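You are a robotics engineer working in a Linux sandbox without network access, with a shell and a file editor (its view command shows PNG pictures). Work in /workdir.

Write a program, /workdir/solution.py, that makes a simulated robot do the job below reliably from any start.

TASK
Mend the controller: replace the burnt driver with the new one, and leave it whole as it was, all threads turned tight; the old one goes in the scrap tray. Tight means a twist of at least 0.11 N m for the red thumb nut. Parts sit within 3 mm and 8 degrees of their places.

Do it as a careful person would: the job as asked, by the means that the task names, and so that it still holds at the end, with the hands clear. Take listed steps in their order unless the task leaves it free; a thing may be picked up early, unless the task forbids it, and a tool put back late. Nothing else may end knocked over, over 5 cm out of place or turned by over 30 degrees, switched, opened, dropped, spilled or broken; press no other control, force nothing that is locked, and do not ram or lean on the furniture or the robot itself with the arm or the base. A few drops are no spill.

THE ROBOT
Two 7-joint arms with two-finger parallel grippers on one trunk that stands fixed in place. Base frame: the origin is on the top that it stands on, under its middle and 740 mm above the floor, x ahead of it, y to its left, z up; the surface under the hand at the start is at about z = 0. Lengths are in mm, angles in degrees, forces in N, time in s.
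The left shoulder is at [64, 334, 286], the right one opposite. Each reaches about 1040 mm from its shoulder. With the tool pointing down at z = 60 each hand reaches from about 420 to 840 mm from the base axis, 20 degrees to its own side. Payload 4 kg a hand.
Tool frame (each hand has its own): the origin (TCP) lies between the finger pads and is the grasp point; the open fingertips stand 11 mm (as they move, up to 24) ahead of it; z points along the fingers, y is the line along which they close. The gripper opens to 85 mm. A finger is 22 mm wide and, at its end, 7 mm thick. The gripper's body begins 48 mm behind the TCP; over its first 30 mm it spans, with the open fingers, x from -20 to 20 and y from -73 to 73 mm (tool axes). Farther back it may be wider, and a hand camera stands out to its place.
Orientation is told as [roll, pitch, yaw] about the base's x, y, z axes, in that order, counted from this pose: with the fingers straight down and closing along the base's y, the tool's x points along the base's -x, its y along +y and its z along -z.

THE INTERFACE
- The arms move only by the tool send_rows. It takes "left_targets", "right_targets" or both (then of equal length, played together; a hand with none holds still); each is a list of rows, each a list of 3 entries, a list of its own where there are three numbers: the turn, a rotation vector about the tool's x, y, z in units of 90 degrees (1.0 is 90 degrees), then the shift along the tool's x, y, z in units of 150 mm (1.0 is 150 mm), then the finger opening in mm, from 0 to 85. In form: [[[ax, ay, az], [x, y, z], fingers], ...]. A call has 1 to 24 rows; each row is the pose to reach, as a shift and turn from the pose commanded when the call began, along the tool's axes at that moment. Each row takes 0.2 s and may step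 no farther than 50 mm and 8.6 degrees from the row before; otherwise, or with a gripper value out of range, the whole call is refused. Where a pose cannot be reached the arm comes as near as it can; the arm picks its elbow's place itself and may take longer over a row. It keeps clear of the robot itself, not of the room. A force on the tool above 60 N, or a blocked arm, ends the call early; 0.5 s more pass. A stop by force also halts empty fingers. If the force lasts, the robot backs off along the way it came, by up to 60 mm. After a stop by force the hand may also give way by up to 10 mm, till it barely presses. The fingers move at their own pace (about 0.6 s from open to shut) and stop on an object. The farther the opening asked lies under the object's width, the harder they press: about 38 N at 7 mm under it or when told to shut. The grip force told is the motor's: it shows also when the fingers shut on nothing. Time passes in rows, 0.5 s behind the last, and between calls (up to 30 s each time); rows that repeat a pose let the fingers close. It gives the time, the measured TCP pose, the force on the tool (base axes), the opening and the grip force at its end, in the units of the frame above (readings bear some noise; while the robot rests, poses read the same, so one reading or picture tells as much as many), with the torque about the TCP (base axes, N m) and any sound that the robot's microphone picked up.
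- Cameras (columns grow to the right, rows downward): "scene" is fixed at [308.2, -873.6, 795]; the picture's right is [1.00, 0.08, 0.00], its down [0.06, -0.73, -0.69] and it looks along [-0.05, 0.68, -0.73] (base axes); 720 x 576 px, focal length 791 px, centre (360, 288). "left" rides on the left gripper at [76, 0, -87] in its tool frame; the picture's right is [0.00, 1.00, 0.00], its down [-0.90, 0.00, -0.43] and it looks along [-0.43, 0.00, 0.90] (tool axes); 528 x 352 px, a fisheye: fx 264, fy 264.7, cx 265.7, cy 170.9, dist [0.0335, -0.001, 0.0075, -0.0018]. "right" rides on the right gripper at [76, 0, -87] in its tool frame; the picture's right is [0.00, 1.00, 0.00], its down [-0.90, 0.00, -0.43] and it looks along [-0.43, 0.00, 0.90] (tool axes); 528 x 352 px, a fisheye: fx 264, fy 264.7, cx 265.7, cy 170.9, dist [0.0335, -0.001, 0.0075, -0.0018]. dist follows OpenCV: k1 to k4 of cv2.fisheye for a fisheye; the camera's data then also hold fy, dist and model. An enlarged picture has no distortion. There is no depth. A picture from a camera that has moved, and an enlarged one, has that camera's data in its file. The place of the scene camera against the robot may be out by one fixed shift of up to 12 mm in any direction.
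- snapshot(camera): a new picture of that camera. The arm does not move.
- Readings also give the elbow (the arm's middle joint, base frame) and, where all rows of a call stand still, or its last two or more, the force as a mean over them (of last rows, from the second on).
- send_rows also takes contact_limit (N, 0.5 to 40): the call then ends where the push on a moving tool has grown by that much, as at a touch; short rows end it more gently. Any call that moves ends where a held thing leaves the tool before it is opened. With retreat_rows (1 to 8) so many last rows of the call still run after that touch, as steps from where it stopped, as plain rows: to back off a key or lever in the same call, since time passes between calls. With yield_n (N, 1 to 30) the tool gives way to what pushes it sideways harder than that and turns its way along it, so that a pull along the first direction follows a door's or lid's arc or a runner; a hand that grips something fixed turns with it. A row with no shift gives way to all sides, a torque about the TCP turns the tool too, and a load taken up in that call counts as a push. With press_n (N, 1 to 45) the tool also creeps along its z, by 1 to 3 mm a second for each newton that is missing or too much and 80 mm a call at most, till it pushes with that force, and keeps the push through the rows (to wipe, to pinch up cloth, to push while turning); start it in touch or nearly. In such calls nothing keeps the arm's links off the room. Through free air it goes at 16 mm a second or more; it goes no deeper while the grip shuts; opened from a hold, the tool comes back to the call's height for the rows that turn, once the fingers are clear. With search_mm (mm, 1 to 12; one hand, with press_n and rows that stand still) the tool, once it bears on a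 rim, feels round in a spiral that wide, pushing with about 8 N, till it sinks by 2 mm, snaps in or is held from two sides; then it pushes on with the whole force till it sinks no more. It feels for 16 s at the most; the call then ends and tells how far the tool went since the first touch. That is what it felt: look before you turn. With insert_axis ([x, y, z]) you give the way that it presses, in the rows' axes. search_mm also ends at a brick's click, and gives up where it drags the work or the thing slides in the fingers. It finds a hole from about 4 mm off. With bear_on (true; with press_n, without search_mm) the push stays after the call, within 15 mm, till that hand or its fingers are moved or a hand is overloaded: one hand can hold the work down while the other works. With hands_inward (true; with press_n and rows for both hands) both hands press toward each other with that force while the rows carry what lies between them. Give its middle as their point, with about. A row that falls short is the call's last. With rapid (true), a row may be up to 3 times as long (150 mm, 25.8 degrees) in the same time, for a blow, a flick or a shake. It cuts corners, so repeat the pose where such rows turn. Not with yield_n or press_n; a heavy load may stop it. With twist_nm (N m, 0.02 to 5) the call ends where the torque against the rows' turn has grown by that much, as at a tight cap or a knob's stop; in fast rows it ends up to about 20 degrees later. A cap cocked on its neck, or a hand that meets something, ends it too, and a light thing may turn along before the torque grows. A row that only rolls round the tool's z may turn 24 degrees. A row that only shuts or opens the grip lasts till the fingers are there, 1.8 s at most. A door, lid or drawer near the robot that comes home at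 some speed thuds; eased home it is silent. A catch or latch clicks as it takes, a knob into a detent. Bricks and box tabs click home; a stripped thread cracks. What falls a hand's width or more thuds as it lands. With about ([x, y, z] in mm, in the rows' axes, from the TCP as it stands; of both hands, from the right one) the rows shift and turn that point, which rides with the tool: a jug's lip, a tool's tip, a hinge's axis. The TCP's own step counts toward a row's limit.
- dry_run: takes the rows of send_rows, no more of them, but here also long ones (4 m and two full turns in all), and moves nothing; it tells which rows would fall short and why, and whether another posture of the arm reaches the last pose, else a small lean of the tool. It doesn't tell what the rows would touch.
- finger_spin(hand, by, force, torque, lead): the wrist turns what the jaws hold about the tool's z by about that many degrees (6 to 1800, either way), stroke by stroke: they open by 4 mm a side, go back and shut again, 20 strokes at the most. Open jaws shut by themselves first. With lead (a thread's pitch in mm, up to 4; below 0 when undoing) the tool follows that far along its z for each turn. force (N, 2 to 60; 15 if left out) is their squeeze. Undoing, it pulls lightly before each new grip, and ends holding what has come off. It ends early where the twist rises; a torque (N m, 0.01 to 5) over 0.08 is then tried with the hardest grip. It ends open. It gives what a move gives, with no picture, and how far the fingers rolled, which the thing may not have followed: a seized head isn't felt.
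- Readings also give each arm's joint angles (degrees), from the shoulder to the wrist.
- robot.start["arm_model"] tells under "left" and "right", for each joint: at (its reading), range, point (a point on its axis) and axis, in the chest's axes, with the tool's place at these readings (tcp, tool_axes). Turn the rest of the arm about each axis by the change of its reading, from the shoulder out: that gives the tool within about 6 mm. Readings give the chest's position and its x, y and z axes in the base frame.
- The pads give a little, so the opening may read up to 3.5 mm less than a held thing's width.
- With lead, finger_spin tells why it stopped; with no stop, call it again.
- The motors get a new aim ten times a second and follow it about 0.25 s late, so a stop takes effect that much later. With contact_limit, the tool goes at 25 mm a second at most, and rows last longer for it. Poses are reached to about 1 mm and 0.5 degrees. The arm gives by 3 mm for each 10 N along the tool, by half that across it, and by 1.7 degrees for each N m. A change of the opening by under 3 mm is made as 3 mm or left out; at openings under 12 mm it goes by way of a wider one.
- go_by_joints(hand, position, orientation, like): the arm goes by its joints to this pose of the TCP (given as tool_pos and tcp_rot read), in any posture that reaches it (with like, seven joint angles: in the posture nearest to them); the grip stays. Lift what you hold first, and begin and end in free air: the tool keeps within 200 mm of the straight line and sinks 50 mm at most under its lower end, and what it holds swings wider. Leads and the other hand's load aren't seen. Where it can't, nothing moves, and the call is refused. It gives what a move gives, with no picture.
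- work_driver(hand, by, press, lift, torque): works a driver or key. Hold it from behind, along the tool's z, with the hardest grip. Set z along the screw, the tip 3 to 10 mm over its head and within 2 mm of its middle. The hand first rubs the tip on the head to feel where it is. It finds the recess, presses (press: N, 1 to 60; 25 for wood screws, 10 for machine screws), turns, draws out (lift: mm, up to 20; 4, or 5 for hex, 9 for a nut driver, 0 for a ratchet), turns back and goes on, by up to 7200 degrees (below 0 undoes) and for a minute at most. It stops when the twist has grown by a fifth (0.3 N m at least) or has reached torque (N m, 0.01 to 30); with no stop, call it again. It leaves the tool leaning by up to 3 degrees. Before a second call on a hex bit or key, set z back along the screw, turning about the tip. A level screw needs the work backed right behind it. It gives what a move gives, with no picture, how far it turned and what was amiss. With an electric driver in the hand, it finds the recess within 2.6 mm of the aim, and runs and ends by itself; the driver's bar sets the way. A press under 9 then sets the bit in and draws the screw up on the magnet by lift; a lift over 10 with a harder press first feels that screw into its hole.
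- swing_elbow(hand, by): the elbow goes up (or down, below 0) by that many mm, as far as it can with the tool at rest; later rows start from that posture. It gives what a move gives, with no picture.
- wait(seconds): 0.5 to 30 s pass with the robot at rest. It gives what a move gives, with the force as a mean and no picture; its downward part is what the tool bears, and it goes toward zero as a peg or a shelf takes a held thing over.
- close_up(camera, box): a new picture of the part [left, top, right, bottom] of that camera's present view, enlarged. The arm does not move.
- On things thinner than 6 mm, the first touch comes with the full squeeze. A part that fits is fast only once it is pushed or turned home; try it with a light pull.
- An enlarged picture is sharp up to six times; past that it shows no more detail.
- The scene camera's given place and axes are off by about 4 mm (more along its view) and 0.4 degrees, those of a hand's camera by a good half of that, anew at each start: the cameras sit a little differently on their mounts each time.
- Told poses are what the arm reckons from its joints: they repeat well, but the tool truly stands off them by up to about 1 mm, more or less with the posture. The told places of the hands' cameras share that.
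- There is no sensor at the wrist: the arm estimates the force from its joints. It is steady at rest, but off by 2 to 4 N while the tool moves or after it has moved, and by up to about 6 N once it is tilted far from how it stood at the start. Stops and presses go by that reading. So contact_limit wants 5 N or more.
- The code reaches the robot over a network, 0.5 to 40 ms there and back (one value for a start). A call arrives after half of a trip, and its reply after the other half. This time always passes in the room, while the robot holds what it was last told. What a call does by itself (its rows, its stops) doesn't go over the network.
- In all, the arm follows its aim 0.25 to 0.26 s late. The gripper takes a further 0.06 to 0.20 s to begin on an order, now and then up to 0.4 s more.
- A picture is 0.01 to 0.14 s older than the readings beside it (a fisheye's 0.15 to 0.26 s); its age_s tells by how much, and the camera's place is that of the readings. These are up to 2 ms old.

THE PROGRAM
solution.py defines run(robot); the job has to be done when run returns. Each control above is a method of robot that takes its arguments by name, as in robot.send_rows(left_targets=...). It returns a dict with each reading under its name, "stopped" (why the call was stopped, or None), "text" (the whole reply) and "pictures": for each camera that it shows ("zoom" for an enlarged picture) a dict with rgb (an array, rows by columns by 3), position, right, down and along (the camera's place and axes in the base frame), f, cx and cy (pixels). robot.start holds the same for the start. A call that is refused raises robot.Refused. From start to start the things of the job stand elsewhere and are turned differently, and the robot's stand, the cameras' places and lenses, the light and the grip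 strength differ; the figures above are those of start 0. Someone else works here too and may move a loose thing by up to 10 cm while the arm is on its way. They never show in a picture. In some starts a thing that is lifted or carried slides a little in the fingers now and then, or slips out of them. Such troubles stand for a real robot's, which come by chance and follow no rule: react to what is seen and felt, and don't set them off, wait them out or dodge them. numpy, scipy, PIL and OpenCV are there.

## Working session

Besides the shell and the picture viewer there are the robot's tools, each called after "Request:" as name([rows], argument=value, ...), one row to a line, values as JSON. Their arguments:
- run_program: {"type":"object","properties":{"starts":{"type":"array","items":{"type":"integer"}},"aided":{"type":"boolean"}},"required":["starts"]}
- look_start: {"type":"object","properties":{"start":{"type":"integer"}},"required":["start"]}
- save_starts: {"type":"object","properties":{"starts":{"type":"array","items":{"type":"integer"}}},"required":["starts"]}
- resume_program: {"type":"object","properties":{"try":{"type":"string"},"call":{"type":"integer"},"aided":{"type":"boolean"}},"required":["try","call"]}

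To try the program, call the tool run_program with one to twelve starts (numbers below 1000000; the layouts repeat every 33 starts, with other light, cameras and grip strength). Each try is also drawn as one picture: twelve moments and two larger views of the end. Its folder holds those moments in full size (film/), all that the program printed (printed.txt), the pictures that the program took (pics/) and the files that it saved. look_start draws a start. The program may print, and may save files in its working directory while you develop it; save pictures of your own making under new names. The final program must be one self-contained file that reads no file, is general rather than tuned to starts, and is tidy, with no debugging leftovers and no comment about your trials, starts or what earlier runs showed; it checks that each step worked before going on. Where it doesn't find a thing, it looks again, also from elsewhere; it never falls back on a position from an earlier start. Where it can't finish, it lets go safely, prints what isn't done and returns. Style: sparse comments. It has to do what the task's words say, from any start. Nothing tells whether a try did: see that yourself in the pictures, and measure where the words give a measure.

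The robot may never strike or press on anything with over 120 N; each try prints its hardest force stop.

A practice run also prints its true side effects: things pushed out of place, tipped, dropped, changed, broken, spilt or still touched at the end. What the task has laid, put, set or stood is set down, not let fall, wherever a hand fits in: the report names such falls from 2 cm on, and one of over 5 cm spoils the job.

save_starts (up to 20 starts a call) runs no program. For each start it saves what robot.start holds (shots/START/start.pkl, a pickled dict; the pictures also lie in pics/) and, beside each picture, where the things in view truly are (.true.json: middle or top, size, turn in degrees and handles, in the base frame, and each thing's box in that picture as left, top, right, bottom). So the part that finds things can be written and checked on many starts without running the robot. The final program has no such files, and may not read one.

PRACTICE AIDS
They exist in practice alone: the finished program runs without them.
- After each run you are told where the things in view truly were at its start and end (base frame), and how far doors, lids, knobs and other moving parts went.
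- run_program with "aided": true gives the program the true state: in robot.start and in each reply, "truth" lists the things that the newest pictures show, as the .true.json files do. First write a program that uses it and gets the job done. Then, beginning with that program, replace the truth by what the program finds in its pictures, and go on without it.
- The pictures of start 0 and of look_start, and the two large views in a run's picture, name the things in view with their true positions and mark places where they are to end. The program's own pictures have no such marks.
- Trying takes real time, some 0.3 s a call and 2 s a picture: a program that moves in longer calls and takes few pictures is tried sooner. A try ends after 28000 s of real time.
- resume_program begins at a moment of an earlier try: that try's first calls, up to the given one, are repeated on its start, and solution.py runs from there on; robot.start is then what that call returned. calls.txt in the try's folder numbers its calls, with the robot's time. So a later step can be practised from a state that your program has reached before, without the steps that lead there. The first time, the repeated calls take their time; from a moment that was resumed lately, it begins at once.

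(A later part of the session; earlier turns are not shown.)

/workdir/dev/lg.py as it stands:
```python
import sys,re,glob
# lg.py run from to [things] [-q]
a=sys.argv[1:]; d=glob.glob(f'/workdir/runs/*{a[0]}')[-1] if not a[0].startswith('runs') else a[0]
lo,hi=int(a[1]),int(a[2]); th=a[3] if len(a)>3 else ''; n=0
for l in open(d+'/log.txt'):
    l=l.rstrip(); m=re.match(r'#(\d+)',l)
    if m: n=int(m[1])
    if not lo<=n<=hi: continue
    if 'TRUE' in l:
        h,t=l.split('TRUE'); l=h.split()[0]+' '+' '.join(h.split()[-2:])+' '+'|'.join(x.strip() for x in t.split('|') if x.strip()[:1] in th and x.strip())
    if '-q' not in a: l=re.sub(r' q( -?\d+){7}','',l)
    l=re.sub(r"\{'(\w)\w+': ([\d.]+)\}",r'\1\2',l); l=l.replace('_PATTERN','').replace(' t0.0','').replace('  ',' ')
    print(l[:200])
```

Request:
run_program(starts=[116,121,205,143,144,145,146,147,148,149,150,151], aided=true)

```text
start 116: the program ran to its end; ended at 802 s after 417 calls; force stops 0; side effects: none; picture: runs/045_start116/film.png
truly, at the start (base frame, mm): plotter controller middle [206.0, -260.0, 33.0], turned -62.0 degrees; fan hood middle [206.0, -260.0, 36.0], turned -62.0 degrees; driver middle [178.0, -468.0, 11.0], turned 110.0 degrees; red thumb nut middle [179.0, -211.0, 63.0], turned -62.0 degrees; red thumb nut middle [232.0, -310.0, 63.0], turned -62.0 degrees; scrap tray top [358.0, -348.0, 4.0], turned 129.0 degrees; leaflet middle [390.0, -29.0, 133.0], turned -30.0 degrees; spares holder middle [325.0, -474.0, 6.0], turned -45.0 degrees; scrap tray middle [358.0, -348.0, 14.0], turned 129.0 degrees
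truly, at the end (base frame, mm): plotter controller middle [206.0, -259.0, 33.0], turned -63.0 degrees; fan hood middle [207.0, -259.0, 36.0], turned -63.0 degrees; driver middle [221.0, -287.0, 34.0], turned -63.0 degrees; driver middle [206.0, -259.0, 32.0], turned -63.0 degrees; red thumb nut middle [181.0, -209.0, 63.0], turned 141.0 degrees; red thumb nut middle [232.0, -308.0, 63.0], turned 53.0 degrees; burnt driver middle [343.0, -334.0, 15.0], turned -60.0 degrees; scrap tray top [358.0, -348.0, 4.0], turned 129.0 degrees; leaflet middle [390.0, -29.0, 133.0], turned -30.0 degrees
The controller is mended.

start 121: the program ran to its end; ended at 731 s after 393 calls; force stops 0; side effects: none; picture: runs/045_start121/film.png
truly, at the start (base frame, mm): plotter controller middle [151.0, -181.0, 33.0], turned -62.0 degrees; fan hood middle [151.0, -181.0, 36.0], turned -62.0 degrees; driver middle [234.0, -313.0, 11.0], turned 99.0 degrees; red thumb nut middle [125.0, -132.0, 63.0], turned -62.0 degrees; red thumb nut middle [178.0, -230.0, 63.0], turned -62.0 degrees; scrap tray top [322.0, -267.0, 4.0], turned 54.0 degrees; leaflet middle [535.0, -137.0, 133.0], turned -34.0 degrees; spares holder middle [325.0, -474.0, 6.0], turned -45.0 degrees; scrap tray middle [322.0, -267.0, 14.0], turned 54.0 degrees
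truly, at the end (base frame, mm): plotter controller middle [152.0, -180.0, 33.0], turned -62.0 degrees; fan hood middle [152.0, -180.0, 36.0], turned -61.0 degrees; driver middle [152.0, -180.0, 32.0], turned -62.0 degrees; red thumb nut middle [125.0, -130.0, 63.0], turned -11.0 degrees; red thumb nut middle [179.0, -229.0, 63.0], turned 129.0 degrees; burnt driver middle [309.0, -283.0, 15.0], turned -60.0 degrees; scrap tray top [322.0, -267.0, 4.0], turned 54.0 degrees
The controller is mended.

start 205: the program ran to its end; ended at 783 s after 412 calls; force stops 0; side effects: none; picture: runs/045_start205/film.png
truly, at the start (base frame, mm): plotter controller middle [137.0, -90.0, 33.0], turned 101.0 degrees; fan hood middle [137.0, -90.0, 36.0], turned 101.0 degrees; driver middle [133.0, 37.0, 11.0], turned 151.0 degrees; red thumb nut middle [147.0, -145.0, 63.0], turned 101.0 degrees; red thumb nut middle [126.0, -35.0, 63.0], turned 101.0 degrees; scrap tray top [50.0, 126.0, 4.0], turned -173.0 degrees; spares holder middle [155.0, 215.0, 6.0], turned 90.0 degrees
truly, at the end (base frame, mm): plotter controller middle [138.0, -90.0, 33.0], turned 100.0 degrees; fan hood middle [138.0, -90.0, 36.0], turned 100.0 degrees; driver middle [138.0, -90.0, 32.0], turned 100.0 degrees; red thumb nut middle [148.0, -145.0, 63.0], turned -178.0 degrees; red thumb nut middle [128.0, -35.0, 63.0], turned -98.0 degrees; burnt driver middle [32.0, 127.0, 15.0], turned 120.0 degrees; scrap tray top [50.0, 126.0, 4.0], turned -173.0 degrees; scrap tray middle [50.0, 126.0, 14.0], turned -173.0 degrees; leaflet middle [-212.0, -1.0, 133.0], turned 107.0 degrees; spares holder middle [155.0, 215.0, 6.0], turned 89.0 degrees
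put the hood back: the hood cannot be made out
The controller is mended.

start 143: the program ran to its end; ended at 671 s after 353 calls; force stops 0; side effects: none; picture: runs/045_start143/film.png
truly, at the start (base frame, mm): plotter controller middle [101.0, -138.0, 33.0], turned -20.0 degrees; fan hood middle [101.0, -138.0, 36.0], turned -20.0 degrees; driver middle [306.0, -275.0, 11.0], turned -89.0 degrees; red thumb nut middle [48.0, -119.0, 63.0], turned -20.0 degrees; red thumb nut middle [153.0, -157.0, 63.0], turned -20.0 degrees; scrap tray top [366.0, -371.0, 4.0], turned -54.0 degrees; leaflet middle [521.0, -66.0, 133.0], turned -43.0 degrees; spares holder middle [325.0, -474.0, 6.0], turned -45.0 degrees; scrap tray middle [366.0, -371.0, 14.0], turned -54.0 degrees
truly, at the end (base frame, mm): plotter controller middle [103.0, -134.0, 33.0], turned -20.0 degrees; fan hood middle [103.0, -135.0, 36.0], turned -20.0 degrees; driver middle [103.0, -134.0, 32.0], turned -20.0 degrees; red thumb nut middle [50.0, -115.0, 63.0], turned 129.0 degrees; red thumb nut middle [155.0, -153.0, 63.0], turned -4.0 degrees; burnt driver middle [354.0, -357.0, 15.0], turned 0.0 degrees; scrap tray top [366.0, -371.0, 4.0], turned -54.0 degrees
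The controller is mended.

start 144: the program ran to its end; ended at 785 s after 393 calls; force stops 0; side effects: none; picture: runs/045_start144/film.png
truly, at the start (base frame, mm): plotter controller middle [233.0, -301.0, 33.0], turned -94.0 degrees; fan hood middle [233.0, -301.0, 36.0], turned -94.0 degrees; driver middle [375.0, -263.0, 11.0], turned 28.0 degrees; red thumb nut middle [236.0, -245.0, 63.0], turned -94.0 degrees; red thumb nut middle [229.0, -356.0, 63.0], turned -94.0 degrees; scrap tray top [424.0, -389.0, 4.0], turned -45.0 degrees; leaflet middle [447.0, -87.0, 133.0], turned -56.0 degrees; spares holder middle [325.0, -474.0, 6.0], turned -45.0 degrees; scrap tray middle [424.0, -389.0, 14.0], turned -45.0 degrees
truly, at the end (base frame, mm): plotter controller middle [230.0, -298.0, 33.0], turned -92.0 degrees; fan hood middle [230.0, -298.0, 36.0], turned -92.0 degrees; driver middle [231.0, -266.0, 34.0], turned -92.0 degrees; driver middle [229.0, -330.0, 34.0], turned -92.0 degrees; driver middle [230.0, -298.0, 32.0], turned -92.0 degrees; red thumb nut middle [232.0, -242.0, 63.0], turned -22.0 degrees; red thumb nut middle [228.0, -354.0, 63.0], turned 51.0 degrees; burnt driver middle [408.0, -379.0, 15.0], turned -120.0 degrees; scrap tray top [424.0, -389.0, 4.0], turned -45.0 degrees
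take off the hood: the hood slipped out
The controller is mended.

start 145: the program ran to its end; ended at 675 s after 354 calls; force stops 0; side effects: none; picture: runs/045_start145/film.png
truly, at the start (base frame, mm): plotter controller middle [263.0, 233.0, 33.0], turned -81.0 degrees; fan hood middle [263.0, 233.0, 36.0], turned -81.0 degrees; driver middle [150.0, 268.0, 11.0], turned -115.0 degrees; red thumb nut middle [255.0, 289.0, 63.0], turned -81.0 degrees; red thumb nut middle [272.0, 178.0, 63.0], turned -81.0 degrees; scrap tray top [196.0, -17.0, 4.0], turned -172.0 degrees; leaflet middle [494.0, 161.0, 133.0], turned -84.0 degrees; scrap tray middle [196.0, -17.0, 14.0], turned -172.0 degrees; spares holder middle [95.0, -65.0, 6.0], turned -90.0 degrees
truly, at the end (base frame, mm): plotter controller middle [264.0, 234.0, 33.0], turned -81.0 degrees; fan hood middle [265.0, 233.0, 36.0], turned -81.0 degrees; driver middle [264.0, 234.0, 32.0], turned -81.0 degrees; red thumb nut middle [255.0, 289.0, 63.0], turned 68.0 degrees; red thumb nut middle [273.0, 178.0, 63.0], turned 32.0 degrees; burnt driver middle [218.0, -14.0, 15.0], turned -90.0 degrees; scrap tray top [196.0, -17.0, 4.0], turned -172.0 degrees; scrap tray middle [196.0, -17.0, 14.0], turned -172.0 degrees; spares holder middle [95.0, -65.0, 6.0], turned -90.0 degrees
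The controller is mended.

start 146: the program ran to its end; ended at 695 s after 390 calls; force stops 0; side effects: none; picture: runs/045_start146/film.png
truly, at the start (base frame, mm): plotter controller middle [202.0, 142.0, 33.0], turned -19.0 degrees; fan hood middle [202.0, 142.0, 36.0], turned -19.0 degrees; driver middle [36.0, 81.0, 11.0], turned -158.0 degrees; red thumb nut middle [149.0, 160.0, 63.0], turned -19.0 degrees; red thumb nut middle [256.0, 124.0, 63.0], turned -19.0 degrees; scrap tray top [240.0, -26.0, 4.0], turned 65.0 degrees; leaflet middle [500.0, 22.0, 133.0], turned -98.0 degrees; scrap tray middle [240.0, -26.0, 14.0], turned 65.0 degrees; spares holder middle [95.0, -165.0, 6.0], turned -90.0 degrees
truly, at the end (base frame, mm): plotter controller middle [203.0, 139.0, 33.0], turned -19.0 degrees; fan hood middle [203.0, 138.0, 36.0], turned -19.0 degrees; driver middle [203.0, 139.0, 32.0], turned -19.0 degrees; red thumb nut middle [150.0, 157.0, 63.0], turned 133.0 degrees; red thumb nut middle [256.0, 120.0, 63.0], turned -166.0 degrees; burnt driver middle [249.0, -8.0, 15.0], turned -30.0 degrees; scrap tray top [240.0, -26.0, 4.0], turned 65.0 degrees; scrap tray middle [240.0, -26.0, 14.0], turned 65.0 degrees; spares holder middle [95.0, -165.0, 6.0], turned -90.0 degrees
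The controller is mended.

start 147: the program ran to its end; ended at 753 s after 411 calls; force stops 0; side effects: none; picture: runs/045_start147/film.png
truly, at the start (base frame, mm): plotter controller middle [286.0, -216.0, 33.0], turned -20.0 degrees; fan hood middle [286.0, -216.0, 36.0], turned -20.0 degrees; driver middle [192.0, -355.0, 11.0], turned 64.0 degrees; red thumb nut middle [233.0, -197.0, 63.0], turned -20.0 degrees; red thumb nut middle [339.0, -235.0, 63.0], turned -20.0 degrees; scrap tray top [394.0, -415.0, 4.0], turned 142.0 degrees; leaflet middle [539.0, -71.0, 133.0], turned -45.0 degrees; scrap tray middle [394.0, -415.0, 14.0], turned 142.0 degrees; spares holder middle [325.0, -474.0, 6.0], turned -45.0 degrees
truly, at the end (base frame, mm): plotter controller middle [285.0, -218.0, 33.0], turned -19.0 degrees; fan hood middle [285.0, -218.0, 36.0], turned -19.0 degrees; driver middle [285.0, -218.0, 32.0], turned -19.0 degrees; red thumb nut middle [232.0, -200.0, 63.0], turned 151.0 degrees; red thumb nut middle [338.0, -236.0, 63.0], turned 70.0 degrees; burnt driver middle [377.0, -399.0, 15.0], turned -60.0 degrees; scrap tray top [394.0, -415.0, 4.0], turned 142.0 degrees; leaflet middle [539.0, -71.0, 133.0], turned -45.0 degrees
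The controller is mended.

start 148: the program ran to its end; ended at 759 s after 399 calls; force stops 0; side effects: none; picture: runs/045_start148/film.png
truly, at the start (base frame, mm): plotter controller middle [242.0, -274.0, 33.0], turned -30.0 degrees; fan hood middle [242.0, -274.0, 36.0], turned -30.0 degrees; driver middle [174.0, -414.0, 11.0], turned 158.0 degrees; red thumb nut middle [193.0, -246.0, 63.0], turned -30.0 degrees; red thumb nut middle [290.0, -301.0, 63.0], turned -30.0 degrees; scrap tray top [393.0, -378.0, 4.0], turned 2.0 degrees; leaflet middle [467.0, -110.0, 133.0], turned -53.0 degrees; spares holder middle [325.0, -474.0, 6.0], turned -45.0 degrees; scrap tray middle [393.0, -378.0, 14.0], turned 2.0 degrees
truly, at the end (base frame, mm): plotter controller middle [242.0, -273.0, 33.0], turned -31.0 degrees; fan hood middle [242.0, -273.0, 36.0], turned -31.0 degrees; driver middle [242.0, -273.0, 32.0], turned -31.0 degrees; red thumb nut middle [194.0, -244.0, 63.0], turned -152.0 degrees; red thumb nut middle [291.0, -301.0, 63.0], turned 50.0 degrees; burnt driver middle [372.0, -378.0, 15.0], turned -60.0 degrees; scrap tray top [393.0, -378.0, 4.0], turned 2.0 degrees
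The controller is mended.

start 149: the program ran to its end; ended at 521 s after 253 calls; force stops 0; side effects: none; picture: runs/045_start149/film.png
truly, at the start (base frame, mm): plotter controller middle [206.0, -260.0, 33.0], turned -62.0 degrees; fan hood middle [206.0, -260.0, 36.0], turned -62.0 degrees; driver middle [178.0, -468.0, 11.0], turned 110.0 degrees; red thumb nut middle [179.0, -211.0, 63.0], turned -62.0 degrees; red thumb nut middle [232.0, -310.0, 63.0], turned -62.0 degrees; scrap tray top [358.0, -348.0, 4.0], turned 129.0 degrees; leaflet middle [390.0, -29.0, 133.0], turned -30.0 degrees; spares holder middle [325.0, -474.0, 6.0], turned -45.0 degrees; scrap tray middle [358.0, -348.0, 14.0], turned 129.0 degrees
truly, at the end (base frame, mm): plotter controller middle [203.0, -260.0, 33.0], turned -60.0 degrees; fan hood middle [266.0, -548.0, 20.0], turned -60.0 degrees; driver middle [187.0, -232.0, 34.0], turned -60.0 degrees; driver middle [219.0, -288.0, 34.0], turned -60.0 degrees; driver middle [178.0, -468.0, 11.0], turned 110.0 degrees; red thumb nut middle [364.0, -156.0, 7.0], turned 119.0 degrees; red thumb nut middle [367.0, -198.0, 7.0], turned 79.0 degrees; burnt driver middle [203.0, -260.0, 34.0], turned -60.0 degrees; scrap tray top [359.0, -349.0, 4.0], turned 129.0 degrees; spares holder middle [325.0, -474.0, 6.0], turned -45.0 degrees; leaflet middle [390.0, -29.0, 133.0], turned -30.0 degrees
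take off the hood: the hood slipped out
take off the hood: the hood cannot be made out
take off the hood: the fingers missed the hood
take off the hood: the right arm has no room there
take off the hood: the right arm has no room there
take off the hood: the right arm has no room there
Not done: take off the hood; find the burnt driver; put the burnt driver in the scrap tray; fit the new driver

start 150: the program ran to its end; ended at 716 s after 382 calls; force stops 0; side effects: none; picture: runs/045_start150/film.png
truly, at the start (base frame, mm): plotter controller middle [276.0, -201.0, 33.0], turned -59.0 degrees; fan hood middle [276.0, -201.0, 36.0], turned -59.0 degrees; driver middle [458.0, -424.0, 11.0], turned -5.0 degrees; red thumb nut middle [247.0, -154.0, 63.0], turned -59.0 degrees; red thumb nut middle [305.0, -249.0, 63.0], turned -59.0 degrees; scrap tray top [192.0, -351.0, 4.0], turned 130.0 degrees; leaflet middle [419.0, -28.0, 133.0], turned -56.0 degrees; spares holder middle [325.0, -474.0, 6.0], turned -45.0 degrees; scrap tray middle [192.0, -351.0, 14.0], turned 130.0 degrees
truly, at the end (base frame, mm): plotter controller middle [274.0, -201.0, 33.0], turned -59.0 degrees; fan hood middle [275.0, -201.0, 36.0], turned -59.0 degrees; driver middle [291.0, -228.0, 34.0], turned -59.0 degrees; driver middle [274.0, -201.0, 32.0], turned -59.0 degrees; red thumb nut middle [245.0, -153.0, 63.0], turned 93.0 degrees; red thumb nut middle [303.0, -249.0, 63.0], turned 36.0 degrees; burnt driver middle [208.0, -370.0, 15.0], turned -60.0 degrees; scrap tray top [192.0, -351.0, 4.0], turned 130.0 degrees; leaflet middle [419.0, -28.0, 133.0], turned -56.0 degrees
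The controller is mended.

start 151: the program ran to its end; ended at 679 s after 360 calls; force stops 0; side effects: none; picture: runs/045_start151/film.png
truly, at the start (base frame, mm): plotter controller middle [201.0, 188.0, 33.0], turned -142.0 degrees; fan hood middle [201.0, 188.0, 36.0], turned -142.0 degrees; driver middle [187.0, -142.0, 11.0], turned -49.0 degrees; red thumb nut middle [245.0, 222.0, 63.0], turned -142.0 degrees; red thumb nut middle [156.0, 153.0, 63.0], turned -142.0 degrees; scrap tray top [230.0, -28.0, 4.0], turned 14.0 degrees; leaflet middle [460.0, -56.0, 133.0], turned -105.0 degrees; scrap tray middle [230.0, -28.0, 14.0], turned 14.0 degrees; spares holder middle [95.0, -165.0, 6.0], turned -90.0 degrees
truly, at the end (base frame, mm): plotter controller middle [200.0, 187.0, 33.0], turned -141.0 degrees; fan hood middle [199.0, 187.0, 36.0], turned -141.0 degrees; driver middle [200.0, 187.0, 32.0], turned -141.0 degrees; red thumb nut middle [244.0, 222.0, 63.0], turned 11.0 degrees; red thumb nut middle [157.0, 151.0, 63.0], turned -7.0 degrees; burnt driver middle [209.0, -36.0, 15.0], turned -150.0 degrees; scrap tray top [230.0, -28.0, 4.0], turned 14.0 degrees; scrap tray middle [230.0, -28.0, 14.0], turned 14.0 degrees; spares holder middle [95.0, -165.0, 6.0], turned -90.0 degrees
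The controller is mended.
```

```bash
cd /workdir; python3 dev/nip.py 45 | cut -c1-170; grep -n "=====" runs/045_start149/log.txt | head; awk '/===== take off the hood/{f=1} f' runs/045_start149/log.txt | grep -m1 "^#" | cut -c1-10
```

```text
045:116 s l ....SS.S.....S...SSS 56.0 63y57 63y66 63y64        g0. | -17 -14
045:116 f l ...S.S...S.S..S..SSS 56.0 63y145 63y153 63y152     g0. | -26  -3
045:121 s l ...S.....SS......SSSS 56.0 63y137 63y146 63y135     g0. |  18  29  22  11
045:121 f l .....S..S.......SSS  56.0 63y-4 63y-7 63y2         g0. |  11  -1
045:143 s l ................SS   56.0 63y14 63y12 63y11        g0. |  -3  -6
045:143 f l .........S......SSS  56.0 63y139 63y143 63y137     g0. |   1  -8
045:144 s l ...............SSS   56.0 63y-9 63y-19 63y-10      g0. |  -4  10
045:144 f l ......S.........SSS  56.0 63y59 63y60 63y53        g0. | -16   3
045:145 s r ...............SSS   56.0 63y34 63y46 63y36        g0. |  -7   6
045:145 f r ...............SSS   56.0 63y81 63y72 63y75        g0. |  10   3
045:146 s r ...S....S......S.SSS 56.0 63y-151 63y-156 63y-162  g0. |   8  16
045:146 f r S............S..SSSS 56.1 63y142 63y135 63y137     g0. |   2  -5
045:147 s l .........S......SS   56.1 63y106 63y82 63y78       g0. | -12  -9
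045:147 f l S.......S..S.....SSS 56.0 63y161 63y166 63y153     g0. |  -1 -14   5 -14
045:148 s l ...............SSS   56.0 63y52 63y52 63y57        g0. |  -7  -9
045:148 f l ..............S..SS  56.0 63y-103 63y-141 63y-138  g0. |  -7 -16
045:150 s l ..S..........S...SSS 56.0 63y40 63y49 63y42        g0. |   6  13
045:150 f l SS................SS 56.0 63y-81 63y102 63y100     g0. |  -4   3
045:151 s r S...............SSS  56.0 63y19 63y24 63y24        g0. | -13 -17
045:151 f r ...............SSSSS 56.0 63y-7 63y7 63y4          g0. | -21  -6
045:205 s l ...............SSS   56.0 63y-175 63y-174 63y-172  g0. | -16 -10
045:205 f l ...............S.SS  56.0 63y-85 63y-88 63y-84     g0. | -13  -7
1:===== find the parts
22:===== take off the first thumb nut
98:===== take off the second thumb nut
156:===== take off the hood
#112 t300.
```

View /workdir/runs/045_start149/film.png

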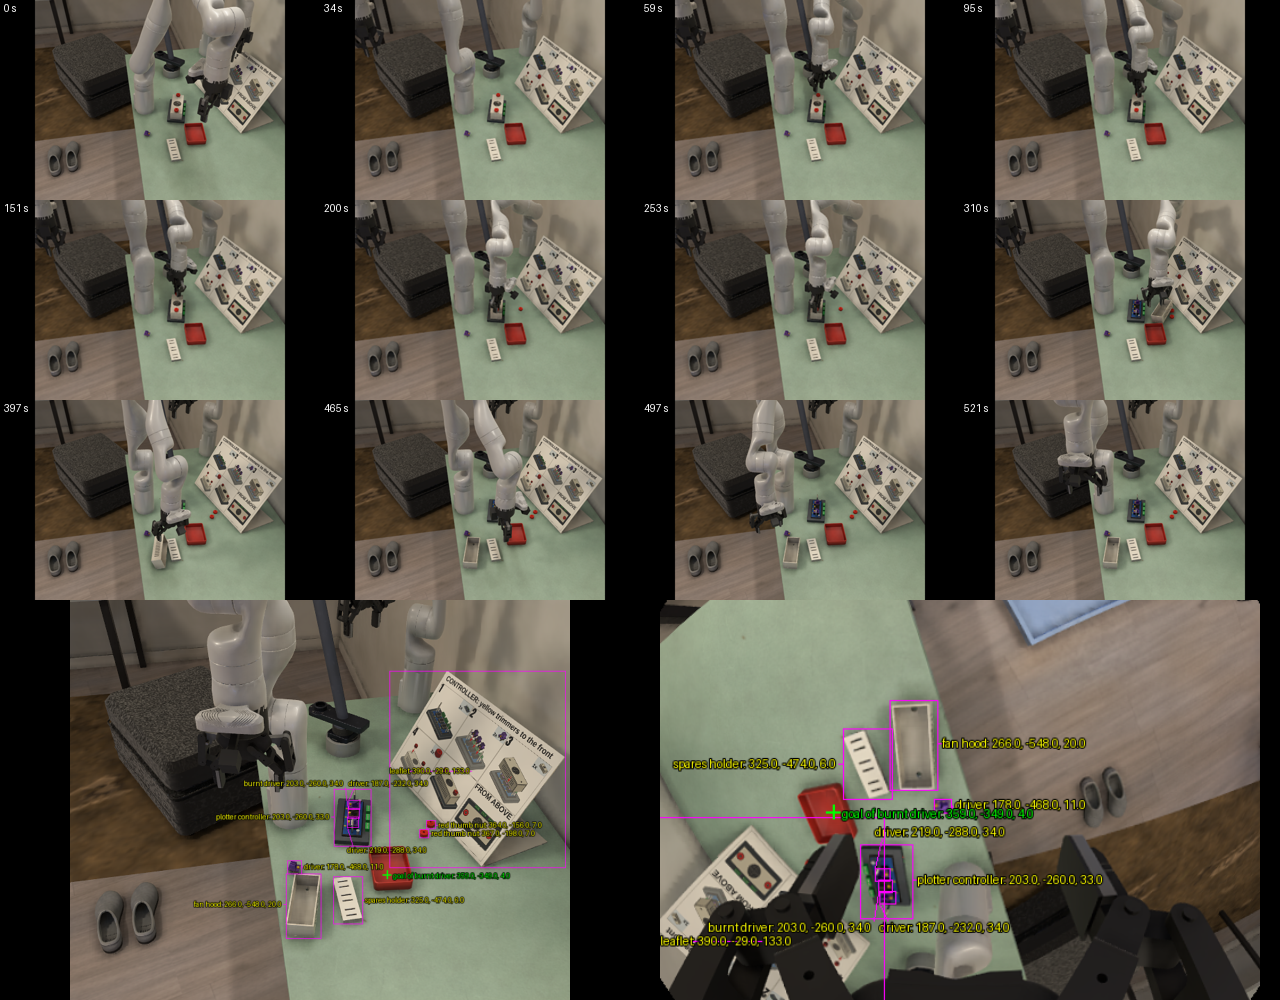

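```bash
cd /workdir; python3 dev/lg.py 045_start149 112 260 H -q | grep -v "^#[0-9]* snapshot\|travel/follow\|raise_elbow" | cut -c1-175 | head -150
```

```text
#113 close_up left H 203 -260 36 y-60 t0
  match HOOD 199.0 -259.5 16.0 y-59.0 0.92
  MEASURE hood True 202.2 -260.2 16.0 y-60.5 share 0.91
#114 t302.1 go_down_to/descend l1 p 202.8 -260.0 84.4 r 0.1 -0.1 119.4 F -0.5 -0.7 -0.9 Tz 0.21 o78.1 g0.0 q 72 52 -9 66 8 62 -21
#115 t304.0 go_down_to/descend l7 c9 p 202.3 -259.0 57.7 r 0.1 -0.1 119.4 F 0.4 0.3 -0.8 Tz 0.15 o78.1 g0.1 q 72 54 -9 68 8 58 -21
#116 t305.6 grasp/fingers l1 p 202.5 -259.5 57.9 r -0.1 -0.1 119.5 F -1.6 -0.1 -2.8 Tz 0.13 o56.1 g24.4 q 72 54 -9 68 9 59 -21
#117 close_up left H 203 -260 36 y-60 t0
  HELD hood True -0.5 0.1 20.7 -180.2 0.8 share 0.79 err -0.3 0.8 1.3 tt0
#118 t308.1 lift/rise l8 c30 p 202.6 -259.6 81.6 r 0.0 -0.1 119.4 F 0.3 -0.4 -3.2 Tz -0.06 o56.1 g24.7 q 72 53 -9 67 8 61 -21
PRINT take off the hood: the hood slipped out
  match FALLEN_HOOD 453.2 -187.6 0.0 y-29.7 0.61
#124 close_up left H 316 -206 26 y-83 t166
#126 close_up left H 316 -206 26 y-83 t166
  INSPECT hood 394.7 -172.6 52.0 NONE true 316 -206 26 tilt 166 yaw -83
  match FALLEN_HOOD 318.2 -236.1 0.0 y-75.7 0.63
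#130 close_up left H 316 -206 26 y-83 t166
#132 close_up left H 316 -206 26 y-83 t166
  INSPECT hood 311.7 -206.0 20.0 tilt 180 yaw -85 true 316 -206 26 tilt 166 yaw -83
#137 t347.3 roll_over/descend r1 p 284.7 -208.7 77.3 r 0.0 0.1 94.5 F -0.4 1.3 1.6 Tz 0.0 o32.5 g0.2 q -6 27 -44 138 43 28 -160
#138 t349.2 roll_over/descend r7 c9 p 284.5 -209.0 51.5 r 0.0 0.1 94.5 F -0.4 0.4 0.4 Tz 0.06 o32.5 g0.0 q 8 28 -26 140 41 19 -157
#139 t350.5 grasp/fingers r1 p 284.8 -208.7 51.7 r 0.0 0.1 94.5 F -0.6 0.1 0.2 Tz 0.04 o2.8 g35.8 q 8 28 -26 140 41 19 -157
#142 t356.0 rest_on/lower r1 p 235.5 -563.7 64.1 r -0.1 0.4 120.2 F -0.5 1.1 -1.2 Tz 0.03 o2.8 g36.2 q -81 31 -37 133 42 27 -49
#143 t357.9 rest_on/lower r15 c6.0 p 235.1 -564.1 58.0 r -0.1 0.4 120.2 F -0.7 -0.1 0.7 Tz 0.01 o2.8 g36.7 q -80 31 -35 133 43 26 -50 STOP stopped in row 7 (right hand): the f
  lower short 6.0
#144 t359.4 retrieve/roll_over r5 p 257.2 -551.6 75.2 r 20.6 0.1 120.0 F -0.1 0.1 -0.4 Tz -0.1 o2.8 g35.8 q -50 33 -27 126 45 47 -72
#145 t361.1 retrieve/roll_over r5 p 287.8 -533.1 80.9 r 46.4 -0.1 120.2 F 0.4 0.5 -1.2 Tz 0.02 o2.8 g36.2 q -27 48 -22 109 43 75 -84
#146 t362.6 retrieve/roll_over r5 p 318.3 -516.0 70.8 r 72.1 -0.2 120.3 F 0.0 0.8 -2.2 Tz -0.03 o2.8 g35.7 q -13 68 -15 89 40 99 -85
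#147 t363.7 roll_over/fingers r1 p 318.2 -516.1 71.0 r 72.0 -0.2 120.3 F -0.2 0.7 -0.9 Tz -0.03 o56.7 g0.1 q -13 68 -15 89 40 99 -86
#148 t366.0 retrieve/roll_over r9 p 347.7 -498.7 70.4 r 72.0 -0.2 120.4 F 0.3 -0.2 -0.3 Tz -0.11 o56.7 g0.2 q -11 70 -15 82 39 103 -84
#149 t367.1 roll_over/rise r3 p 348.1 -499.6 140.7 r 71.8 -0.3 120.3 F 0.3 1.9 -1.0 Tz 0.06 o56.7 g0.0 q -12 62 -16 85 38 108 -81
#150 t369.6 retrieve/roll_over r9 p 331.3 -509.1 154.5 r 0.2 0.2 119.9 F -1.8 -0.2 -0.2 Tz -0.03 o56.7 g0.1 q -64 19 -38 121 17 45 -45
  match FALLEN_HOOD 318.7 -531.0 0.0 y-99.0 0.71
#155 close_up right H 295 -531 33 y-60 t109
#158 close_up right H 295 -531 33 y-60 t109
  INSPECT hood 301.7 -525.0 52.0 NONE true 295 -531 33 tilt 109 yaw -60
  match FALLEN_HOOD 318.7 -511.0 0.0 y-6.0 0.46
  match FALLEN_HOOD 288.2 -482.5 0.0 y-124.0 0.62
#164 close_up right H 295 -531 33 y-60 t109
#166 close_up right H 295 -531 33 y-60 t109
  INSPECT hood 313.2 -501.0 36.0 NONE true 295 -531 33 tilt 109 yaw -60
  match FALLEN_HOOD 168.2 -558.0 0.0 y-40.0 0.41
  match FALLEN_HOOD 184.7 -555.0 0.0 y-36.0 0.53
#173 close_up right H 295 -531 33 y-60 t109
#175 close_up right H 295 -531 33 y-60 t109
  match FALLEN_HOOD 340.2 -556.0 0.0 y-130.0 0.36
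  match FALLEN_HOOD 254.7 -677.0 0.0 y22.0 0.50
  match FALLEN_HOOD 221.7 -647.0 0.0 y4.0 0.48
  match FALLEN_HOOD 303.2 -707.5 0.0 y-30.0 0.48
  match FALLEN_HOOD 241.7 -659.0 0.0 y-24.0 0.48
  match FALLEN_HOOD 466.2 -197.0 0.0 y-29.0 0.65
#190 close_up right H 295 -531 33 y-60 t109
#192 close_up right H 295 -531 33 y-60 t109
PRINT take off the hood: the hood cannot be made out
  match FALLEN_HOOD 300.7 -543.5 0.0 y-49.0 0.81
#196 close_up right H 295 -531 33 y-60 t109
#198 close_up right H 295 -531 33 y-60 t109
  INSPECT hood 287.9 -531.4 46.5 tilt 69 yaw -56 true 295 -531 33 tilt 109 yaw -60
#201 t445.5 roll_over/descend r1 p 287.3 -531.0 107.3 r -0.1 0.1 123.7 F -1.4 -0.2 0.1 Tz -0.04 o66.3 g0.0 q -50 20 -10 129 6 32 -21
#202 t447.4 roll_over/descend r7 c9 p 288.0 -530.7 81.6 r -0.1 0.1 123.7 F -0.5 0.3 -0.7 Tz 0.04 o66.3 g0.1 q -48 24 -8 131 7 26 -22
#203 t448.5 grasp/fingers r1 p 288.3 -531.1 81.8 r -0.1 0.1 123.7 F -1.7 -1.1 0.0 Tz 0.03 o34.4 g0.5 q -48 24 -8 130 7 26 -22
#204 t449.6 grasp/fingers r1 p 288.3 -531.1 81.8 r -0.1 0.1 123.7 F -1.5 -1.0 0.0 Tz 0.03 o66.3 g0.1 q -48 24 -8 130 7 26 -22
#205 t450.5 grasp/rise r2 p 288.0 -531.4 117.8 r -0.1 0.1 123.7 F -1.4 0.3 -0.1 Tz -0.09 o66.3 g0.0 q -50 18 -10 128 5 34 -20
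PRINT take off the hood: the fingers missed the hood
#206 t451.2 locate/travel r1 p 287.8 -531.2 130.3 r -0.1 0.1 123.7 F -0.9 -0.5 -1.0 Tz -0.07 o66.3 g0.2 q -50 16 -10 127 4 37 -19
  match FALLEN_HOOD 327.8 -490.2 0.0 y-44.4 0.70
#211 close_up right H 266 -548 20 y-60 t180
#213 close_up right H 266 -548 20 y-60 t180
  INSPECT hood 327.3 -474.7 20.0 NONE true 266 -548 20 tilt 180 yaw -60
  match FALLEN_HOOD 286.3 -574.2 0.0 y-54.4 0.70
#217 close_up right H 266 -548 20 y-60 t180
#219 close_up right H 266 -548 20 y-60 t180
  INSPECT hood 244.8 -572.2 52.0 NONE true 266 -548 20 tilt 180 yaw -60
  match FALLEN_HOOD 173.3 -568.2 0.0 y-35.4 0.41
  match FALLEN_HOOD 156.8 -584.2 0.0 y-109.4 0.49
  match FALLEN_HOOD 288.8 -671.2 0.0 y-49.4 0.45
  match FALLEN_HOOD 129.8 -514.2 0.0 y-36.4 0.44
  match FALLEN_HOOD 129.8 -543.7 0.0 y-108.4 0.53
#231 close_up right H 266 -548 20 y-60 t180
#233 close_up right H 266 -548 20 y-60 t180
  INSPECT hood 130.3 -547.2 20.0 NONE true 266 -548 20 tilt 180 yaw -60
  match FALLEN_HOOD 211.3 -618.7 0.0 y-53.4 0.40
  match FALLEN_HOOD 184.8 -630.7 0.0 y-102.4 0.37
  match FALLEN_HOOD 183.3 -642.2 0.0 y-3.4 0.46
  match FALLEN_HOOD 284.8 -703.7 0.0 y-20.4 0.49
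  match FALLEN_HOOD 393.3 -788.7 0.0 y-53.4 0.47
  match FALLEN_HOOD 20.3 -472.7 0.0 y-46.4 0.38
  match FALLEN_HOOD 711.8 -134.2 0.0 y-33.4 0.55
  NOROUTE right 207.8 -635.8 343.5 -245.5 -0.0 -> 672.9 -95.4 110.0 135.0 0.0 61.9 -45.3 61.9 -45.3
PRINT take off the hood: the right arm has no room there
  match FALLEN_HOOD 573.3 -138.7 0.0 y-119.4 0.65
  NOROUTE right 207.8 -635.8 343.5 -245.5 -0.0 -> 620.9 -111.2 110.0 30.0 0.0 61.9 -33.3 61.9 -33.3
PRINT take off the hood: the right arm has no room there
  match FALLEN_HOOD 573.3 -138.7 0.0 y-119.4 0.65
  NOROUTE right 207.8 -635.8 343.5 -245.5 -0.0 -> 525.6 -166.2 110.0 210.0 0.0 61.9 -27.1 61.9 -27.1
PRINT take off the hood: the right arm has no room there
PRINT Not done: take off the hood; find the burnt driver; put the burnt driver in the scrap tray; fit the new driver; put the hood back; tighten the second thumb nut; tighten 
```

```bash
cd /workdir; cat src/8_rescue.py
```

```text
PITCH_RANGE = (-42, 50)
FINGERTIPS = lattice((-11, 11), 0, -4)
# Half the hood's width as it lies, the point to grip, the squeeze, and the roll that tips it over.
HOOD_ON_SIDE, HOOD_ON_BACK = (20, (0, 0, 43), 34, 57), (28, (0, -27, 32), 0, 72)


class Rescue(Hands):
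    """Picks up a part that has fallen, however it lies, and stands it upright on bare table."""

    def inspect(self, thing):
        """Looks from above and from aslant to find how high the thing lies, then how it is turned; tells if it can."""
        rough, views, sightings = thing.frame, [], []
        across = (rough.yaw - 90, rough.yaw + 90) if thing is self.hood else ()
        arm, stances = self.viewpoints(self.arms, rough.p, [[(55 if across else 76, 0), (-45, 0)]], across)
        for stance in stances:
            self.hover(arm, stance, 85, height=0)
            view = arm.picture(np.vstack([level(*rough.p[:2], z, rough.yaw)(thing.box(12)) for z in (0, 56)]))
            views.append(self.room.mask_robot(view, arm).without(self.lookalikes(thing)))
        for z in range(0, 64, 8):
            thing.frame = level(*rough.p[:2], z, rough.yaw)
            above, aslant = (self.spot(thing, [view], 60, least=0.2) for view in views)
            if above:
                sightings.append((apart(above, aslant) if aslant else 12 + z, above))
        frame = sightings and lie_of(thing, views, min(sightings, key=lambda one: one[0])[1])
        thing.frame = frame or rough
        if not frame:
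            arm.failed.append(stances[0])
        return bool(frame)

    def seek(self, thing):
        """Finds a fallen thing, passing over what only looks like it."""
        last, thing.decoys = level(*thing.frame.p[:2], 0, thing.frame.yaw), []
        for _ in range(4):
            thing.frame = last
            self.locate(thing, min(self.arms, key=lambda arm: apart(arm.frame, last)))
            if self.inspect(thing):
                return
            thing.decoys.append(thing.frame)
        thing.frame = last
        raise Trouble(f"the {thing.name} cannot be made out")

    def pick_fallen(self, thing, goals=None):
        """Grips a thing as it lies, so that it will be set down more upright unless it is bound for goals."""
        choices = []
        for arm in self.arms:
            useless = self.onward(arm, thing, self.grips(thing), goals).max() <= 0
            for (stance, pitch), aside in itertools.product(tipped_grips(thing), (0, -7, 7)):
                stance = stance + np.r_[aside * heading(stance[3]), 0, 0]
                room = self.rate(arm, thing, stance[None])[0]
                if pitch == stance[4] or room > 4 and goals is None and not aside:
                    cost = self.effort(arm, stance[None])[0] / 3 + 15 * useless + 25 * (pitch == stance[4])
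                    choices.append((min(room, 18) + 3 * min(room, 0) - cost - abs(aside), arm, stance, pitch))
        _, arm, stance, pitch = max(choices, key=lambda choice: choice[0])
        width = np.ptp(thing.frame(thing.corners) @ heading(stance[3] + 90))
        self.hover(arm, stance, min(1.1 * width + 9, 85), height=1.5 * thing.size[2] + 15)
        self.descend(arm, thing, stance, thing.size[2] + 9)
        self.grasp(arm, thing, min(width, thing.size[1]) - 5)
        self.lift(arm)
        # From here on the load counts as upright at the final pitch, with its foot at the lowest point.
        upright = Frame(thing.held(thing.middle), spin((0, -pitch, 0)))
        lowest = upright.inverse()(np.vstack([thing.held(thing.corners), FINGERTIPS]))[:, 2].min()
        thing.held = upright @ Frame(lowest * UP)
        return arm

    def choose_roll(self, hood, half, point, roll):
        """An arm, the frame of the lying hood with y the way that it will tip, the grip and a place for that."""
        middle, choices = hood.frame(20 * UP), []
        yaws = hood.frame.yaw + np.array([0, 180])
        yaws = yaws[heading(yaws + 90) @ hood.frame.R[:, 2] < 0.5]
        for arm, yaw, side in itertools.product(self.arms, yaws, (1, -1)):
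            lying, grip = level(*middle - (48 - half) * UP, yaw), (*point, 90 - 90 * side, 0)
            stance = holding_stances(place_of(lying), grip)
            places, cost = self.bare_places(arm, hood)
            places = holding_stances(places, (0, half - 48, 0, 0, 0))[:, :4]
            rolled = holding_stances(places, (*tipping(half, roll)(point), *grip[3:]))
            rolled = np.column_stack([rolled, np.full(len(places), -side * roll)])
            room = np.minimum(self.rate(arm, hood, holding_stances(places, grip)), self.rate(arm, hood, stance, 15))
            room = np.minimum(room, self.room.clearance(arm, rolled, 56, lean=2.5, beside=hood))
            scores = np.minimum(room, 20) - cost / 3 - self.effort(arm, stance) / 3 - 100 * (room <= 0)
            choices.append((scores.max(), arm, lying, stance[0], level(*places[scores.argmax()])))
        score, *choice = max(choices, key=lambda choice: choice[0])
        if score < -70:
            raise Trouble("there is no room to turn the hood over")
        return choice

    def roll_over(self, hood):
        """Takes the hood to bare table and tips it over an edge: from its back to its side, or from that upright."""
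        half, point, squeeze, roll = HOOD_ON_BACK if hood.frame.tilt > 135 else HOOD_ON_SIDE
        arm, lying, stance, place = self.choose_roll(hood, half, point, roll)
        self.hover(arm, stance, squeeze + 32)
        self.descend(arm, hood, stance, 26)
        self.grasp(arm, hood, squeeze)
        hood.held = arm.frame.inverse() @ lying
        self.rest_on(arm, place)
        start = arm.frame.shifted(2 * UP)
        for angles in np.split(np.linspace(0, roll, 15), 3):
            arm.send([place @ tipping(half, angle) @ place.inverse() @ start for angle in angles])
        arm.fingers(56)
        hood.frame, hood.held, arm.load = place @ level(0, 48), None, None
        arm.line(arm.frame.shifted(34 * place.R[:, 1]), 4)
        arm.rise(70)
        arm.line(Frame(arm.frame.p, start.R))

    def retrieve(self, thing):
        flips = [(arm, lattice(0, 0, 12, yaw, PITCH_RANGE)) for arm in self.arms for yaw in (0, 180)]
        for _ in range(8):
            self.seek(thing)
            frame = thing.frame
            others = [other for other in self.things if other is not thing and other.frame]
            free = not any(other.covers(frame.p) or thing.covers(other.frame.p) for other in others)
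            if free and frame.tilt < 4 and frame.p[2] < 5:
                thing.frame, thing.astray, thing.decoys = level(*frame.p[:2], 0, frame.yaw), False, []
                return
            if thing is self.hood and frame.tilt > 50:
                self.roll_over(thing)
            else:
                self.put_aside(self.pick_fallen(thing), flips if frame.tilt > 35 else None)
        raise Trouble(f"the {thing.name} cannot be stood up again")


def tipping(half, angle):
    return level(0, half) @ Frame((0, 0, 0), spin((-angle, 0, 0))) @ level(0, -half)


def lie_of(thing, views, place):
    """Tries every way that a thing can lie at a place; gives the best frame, or None if none fits."""
    lies = [(tip, 0) for tip in thing.tips] + [(tip, 6) for tip in thing.leans if place.p[2] > 0 or thing.pattern]
    below = views[0].at_height(views[0].project(place(thing.middle)), thing.middle[2])
    results = []
    for (tip, lean), yaw in itertools.product(lies, thing.yaws):
        R = spin((place.yaw + yaw) * UP) @ Rotation.from_euler("xyz", tip, degrees=True).as_matrix()
        frame = Frame((place(thing.middle) if lean else below) - R @ thing.middle, R)
        lowest = frame(thing.corners)[:, 2].min()
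        frame = frame if lean and lowest > 0 else frame.shifted(-lowest * UP)
        for view in views * 2 if thing.pattern else ():
            frame, _ = fit(view, thing.parts_in(view, frame), frame, (5, 5, lean, lean, lean, 5), (10, 6))
        first, share = fit(views[0], thing.parts_in(views[0], frame), frame, (4, 4, 0.05, lean, lean, 10))
        second, more = fit(views[1], thing.parts_in(views[1], first), first, (0.5, 0.5, 3, lean, lean, 2))
        score = share + more + thing.evidence(views[0], first) + thing.evidence(views[1], second) - lean / 40
        frame = second if lean else first
        results.append((score + min(frame(thing.corners)[:, 2].min(), 0) / 8, share, frame))
    score, share, frame = max(results, key=lambda result: result[0])
    return frame if score > 1.3 and share > 0.4 else None


def tipped_grips(thing):
    """Stances that grip a thing as it lies, each with a pitch of the hand at which it can rest again."""
    frame = thing.frame
    centre, floor = frame(thing.middle), max(frame(thing.corners)[:, 2].min(), 0)
    across = heading(np.array(thing.grip_axes)) @ frame.R.T
    for axis in across[np.abs(across[:, 2]) < np.abs(across[:, 2]).min() + 0.1]:
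        yaw = bearing(axis) - 90
        tipped = np.degrees(np.arctan2(frame.R[:, 2] @ heading(yaw), frame.R[2, 2]))
        for turn in (0, -tipped, tipped) if abs(tipped) > 170 else (0, tipped):
            pitch = np.clip(turn if abs(turn) < 30 else turn * 0.56, *PITCH_RANGE)
            sine, cosine = np.sin(np.radians(pitch)), np.cos(np.radians(pitch))
            x, y, z = centre - 4.5 * sine * heading(yaw) - 4 * cosine * UP
            lowest = floor + 1.2 + 4 * cosine + 11 * abs(sine)
            final = np.clip(pitch - turn, *PITCH_RANGE)
            top = (spin((final - pitch) * heading(yaw + 90)) @ frame.R)[2]
            if turn == 0 or top[2] > 0.7 or (spin(thing.tips)[:, 2] @ top).max() > 0.93:
                yield np.array([x, y, max(z, lowest), yaw, pitch]), final
```

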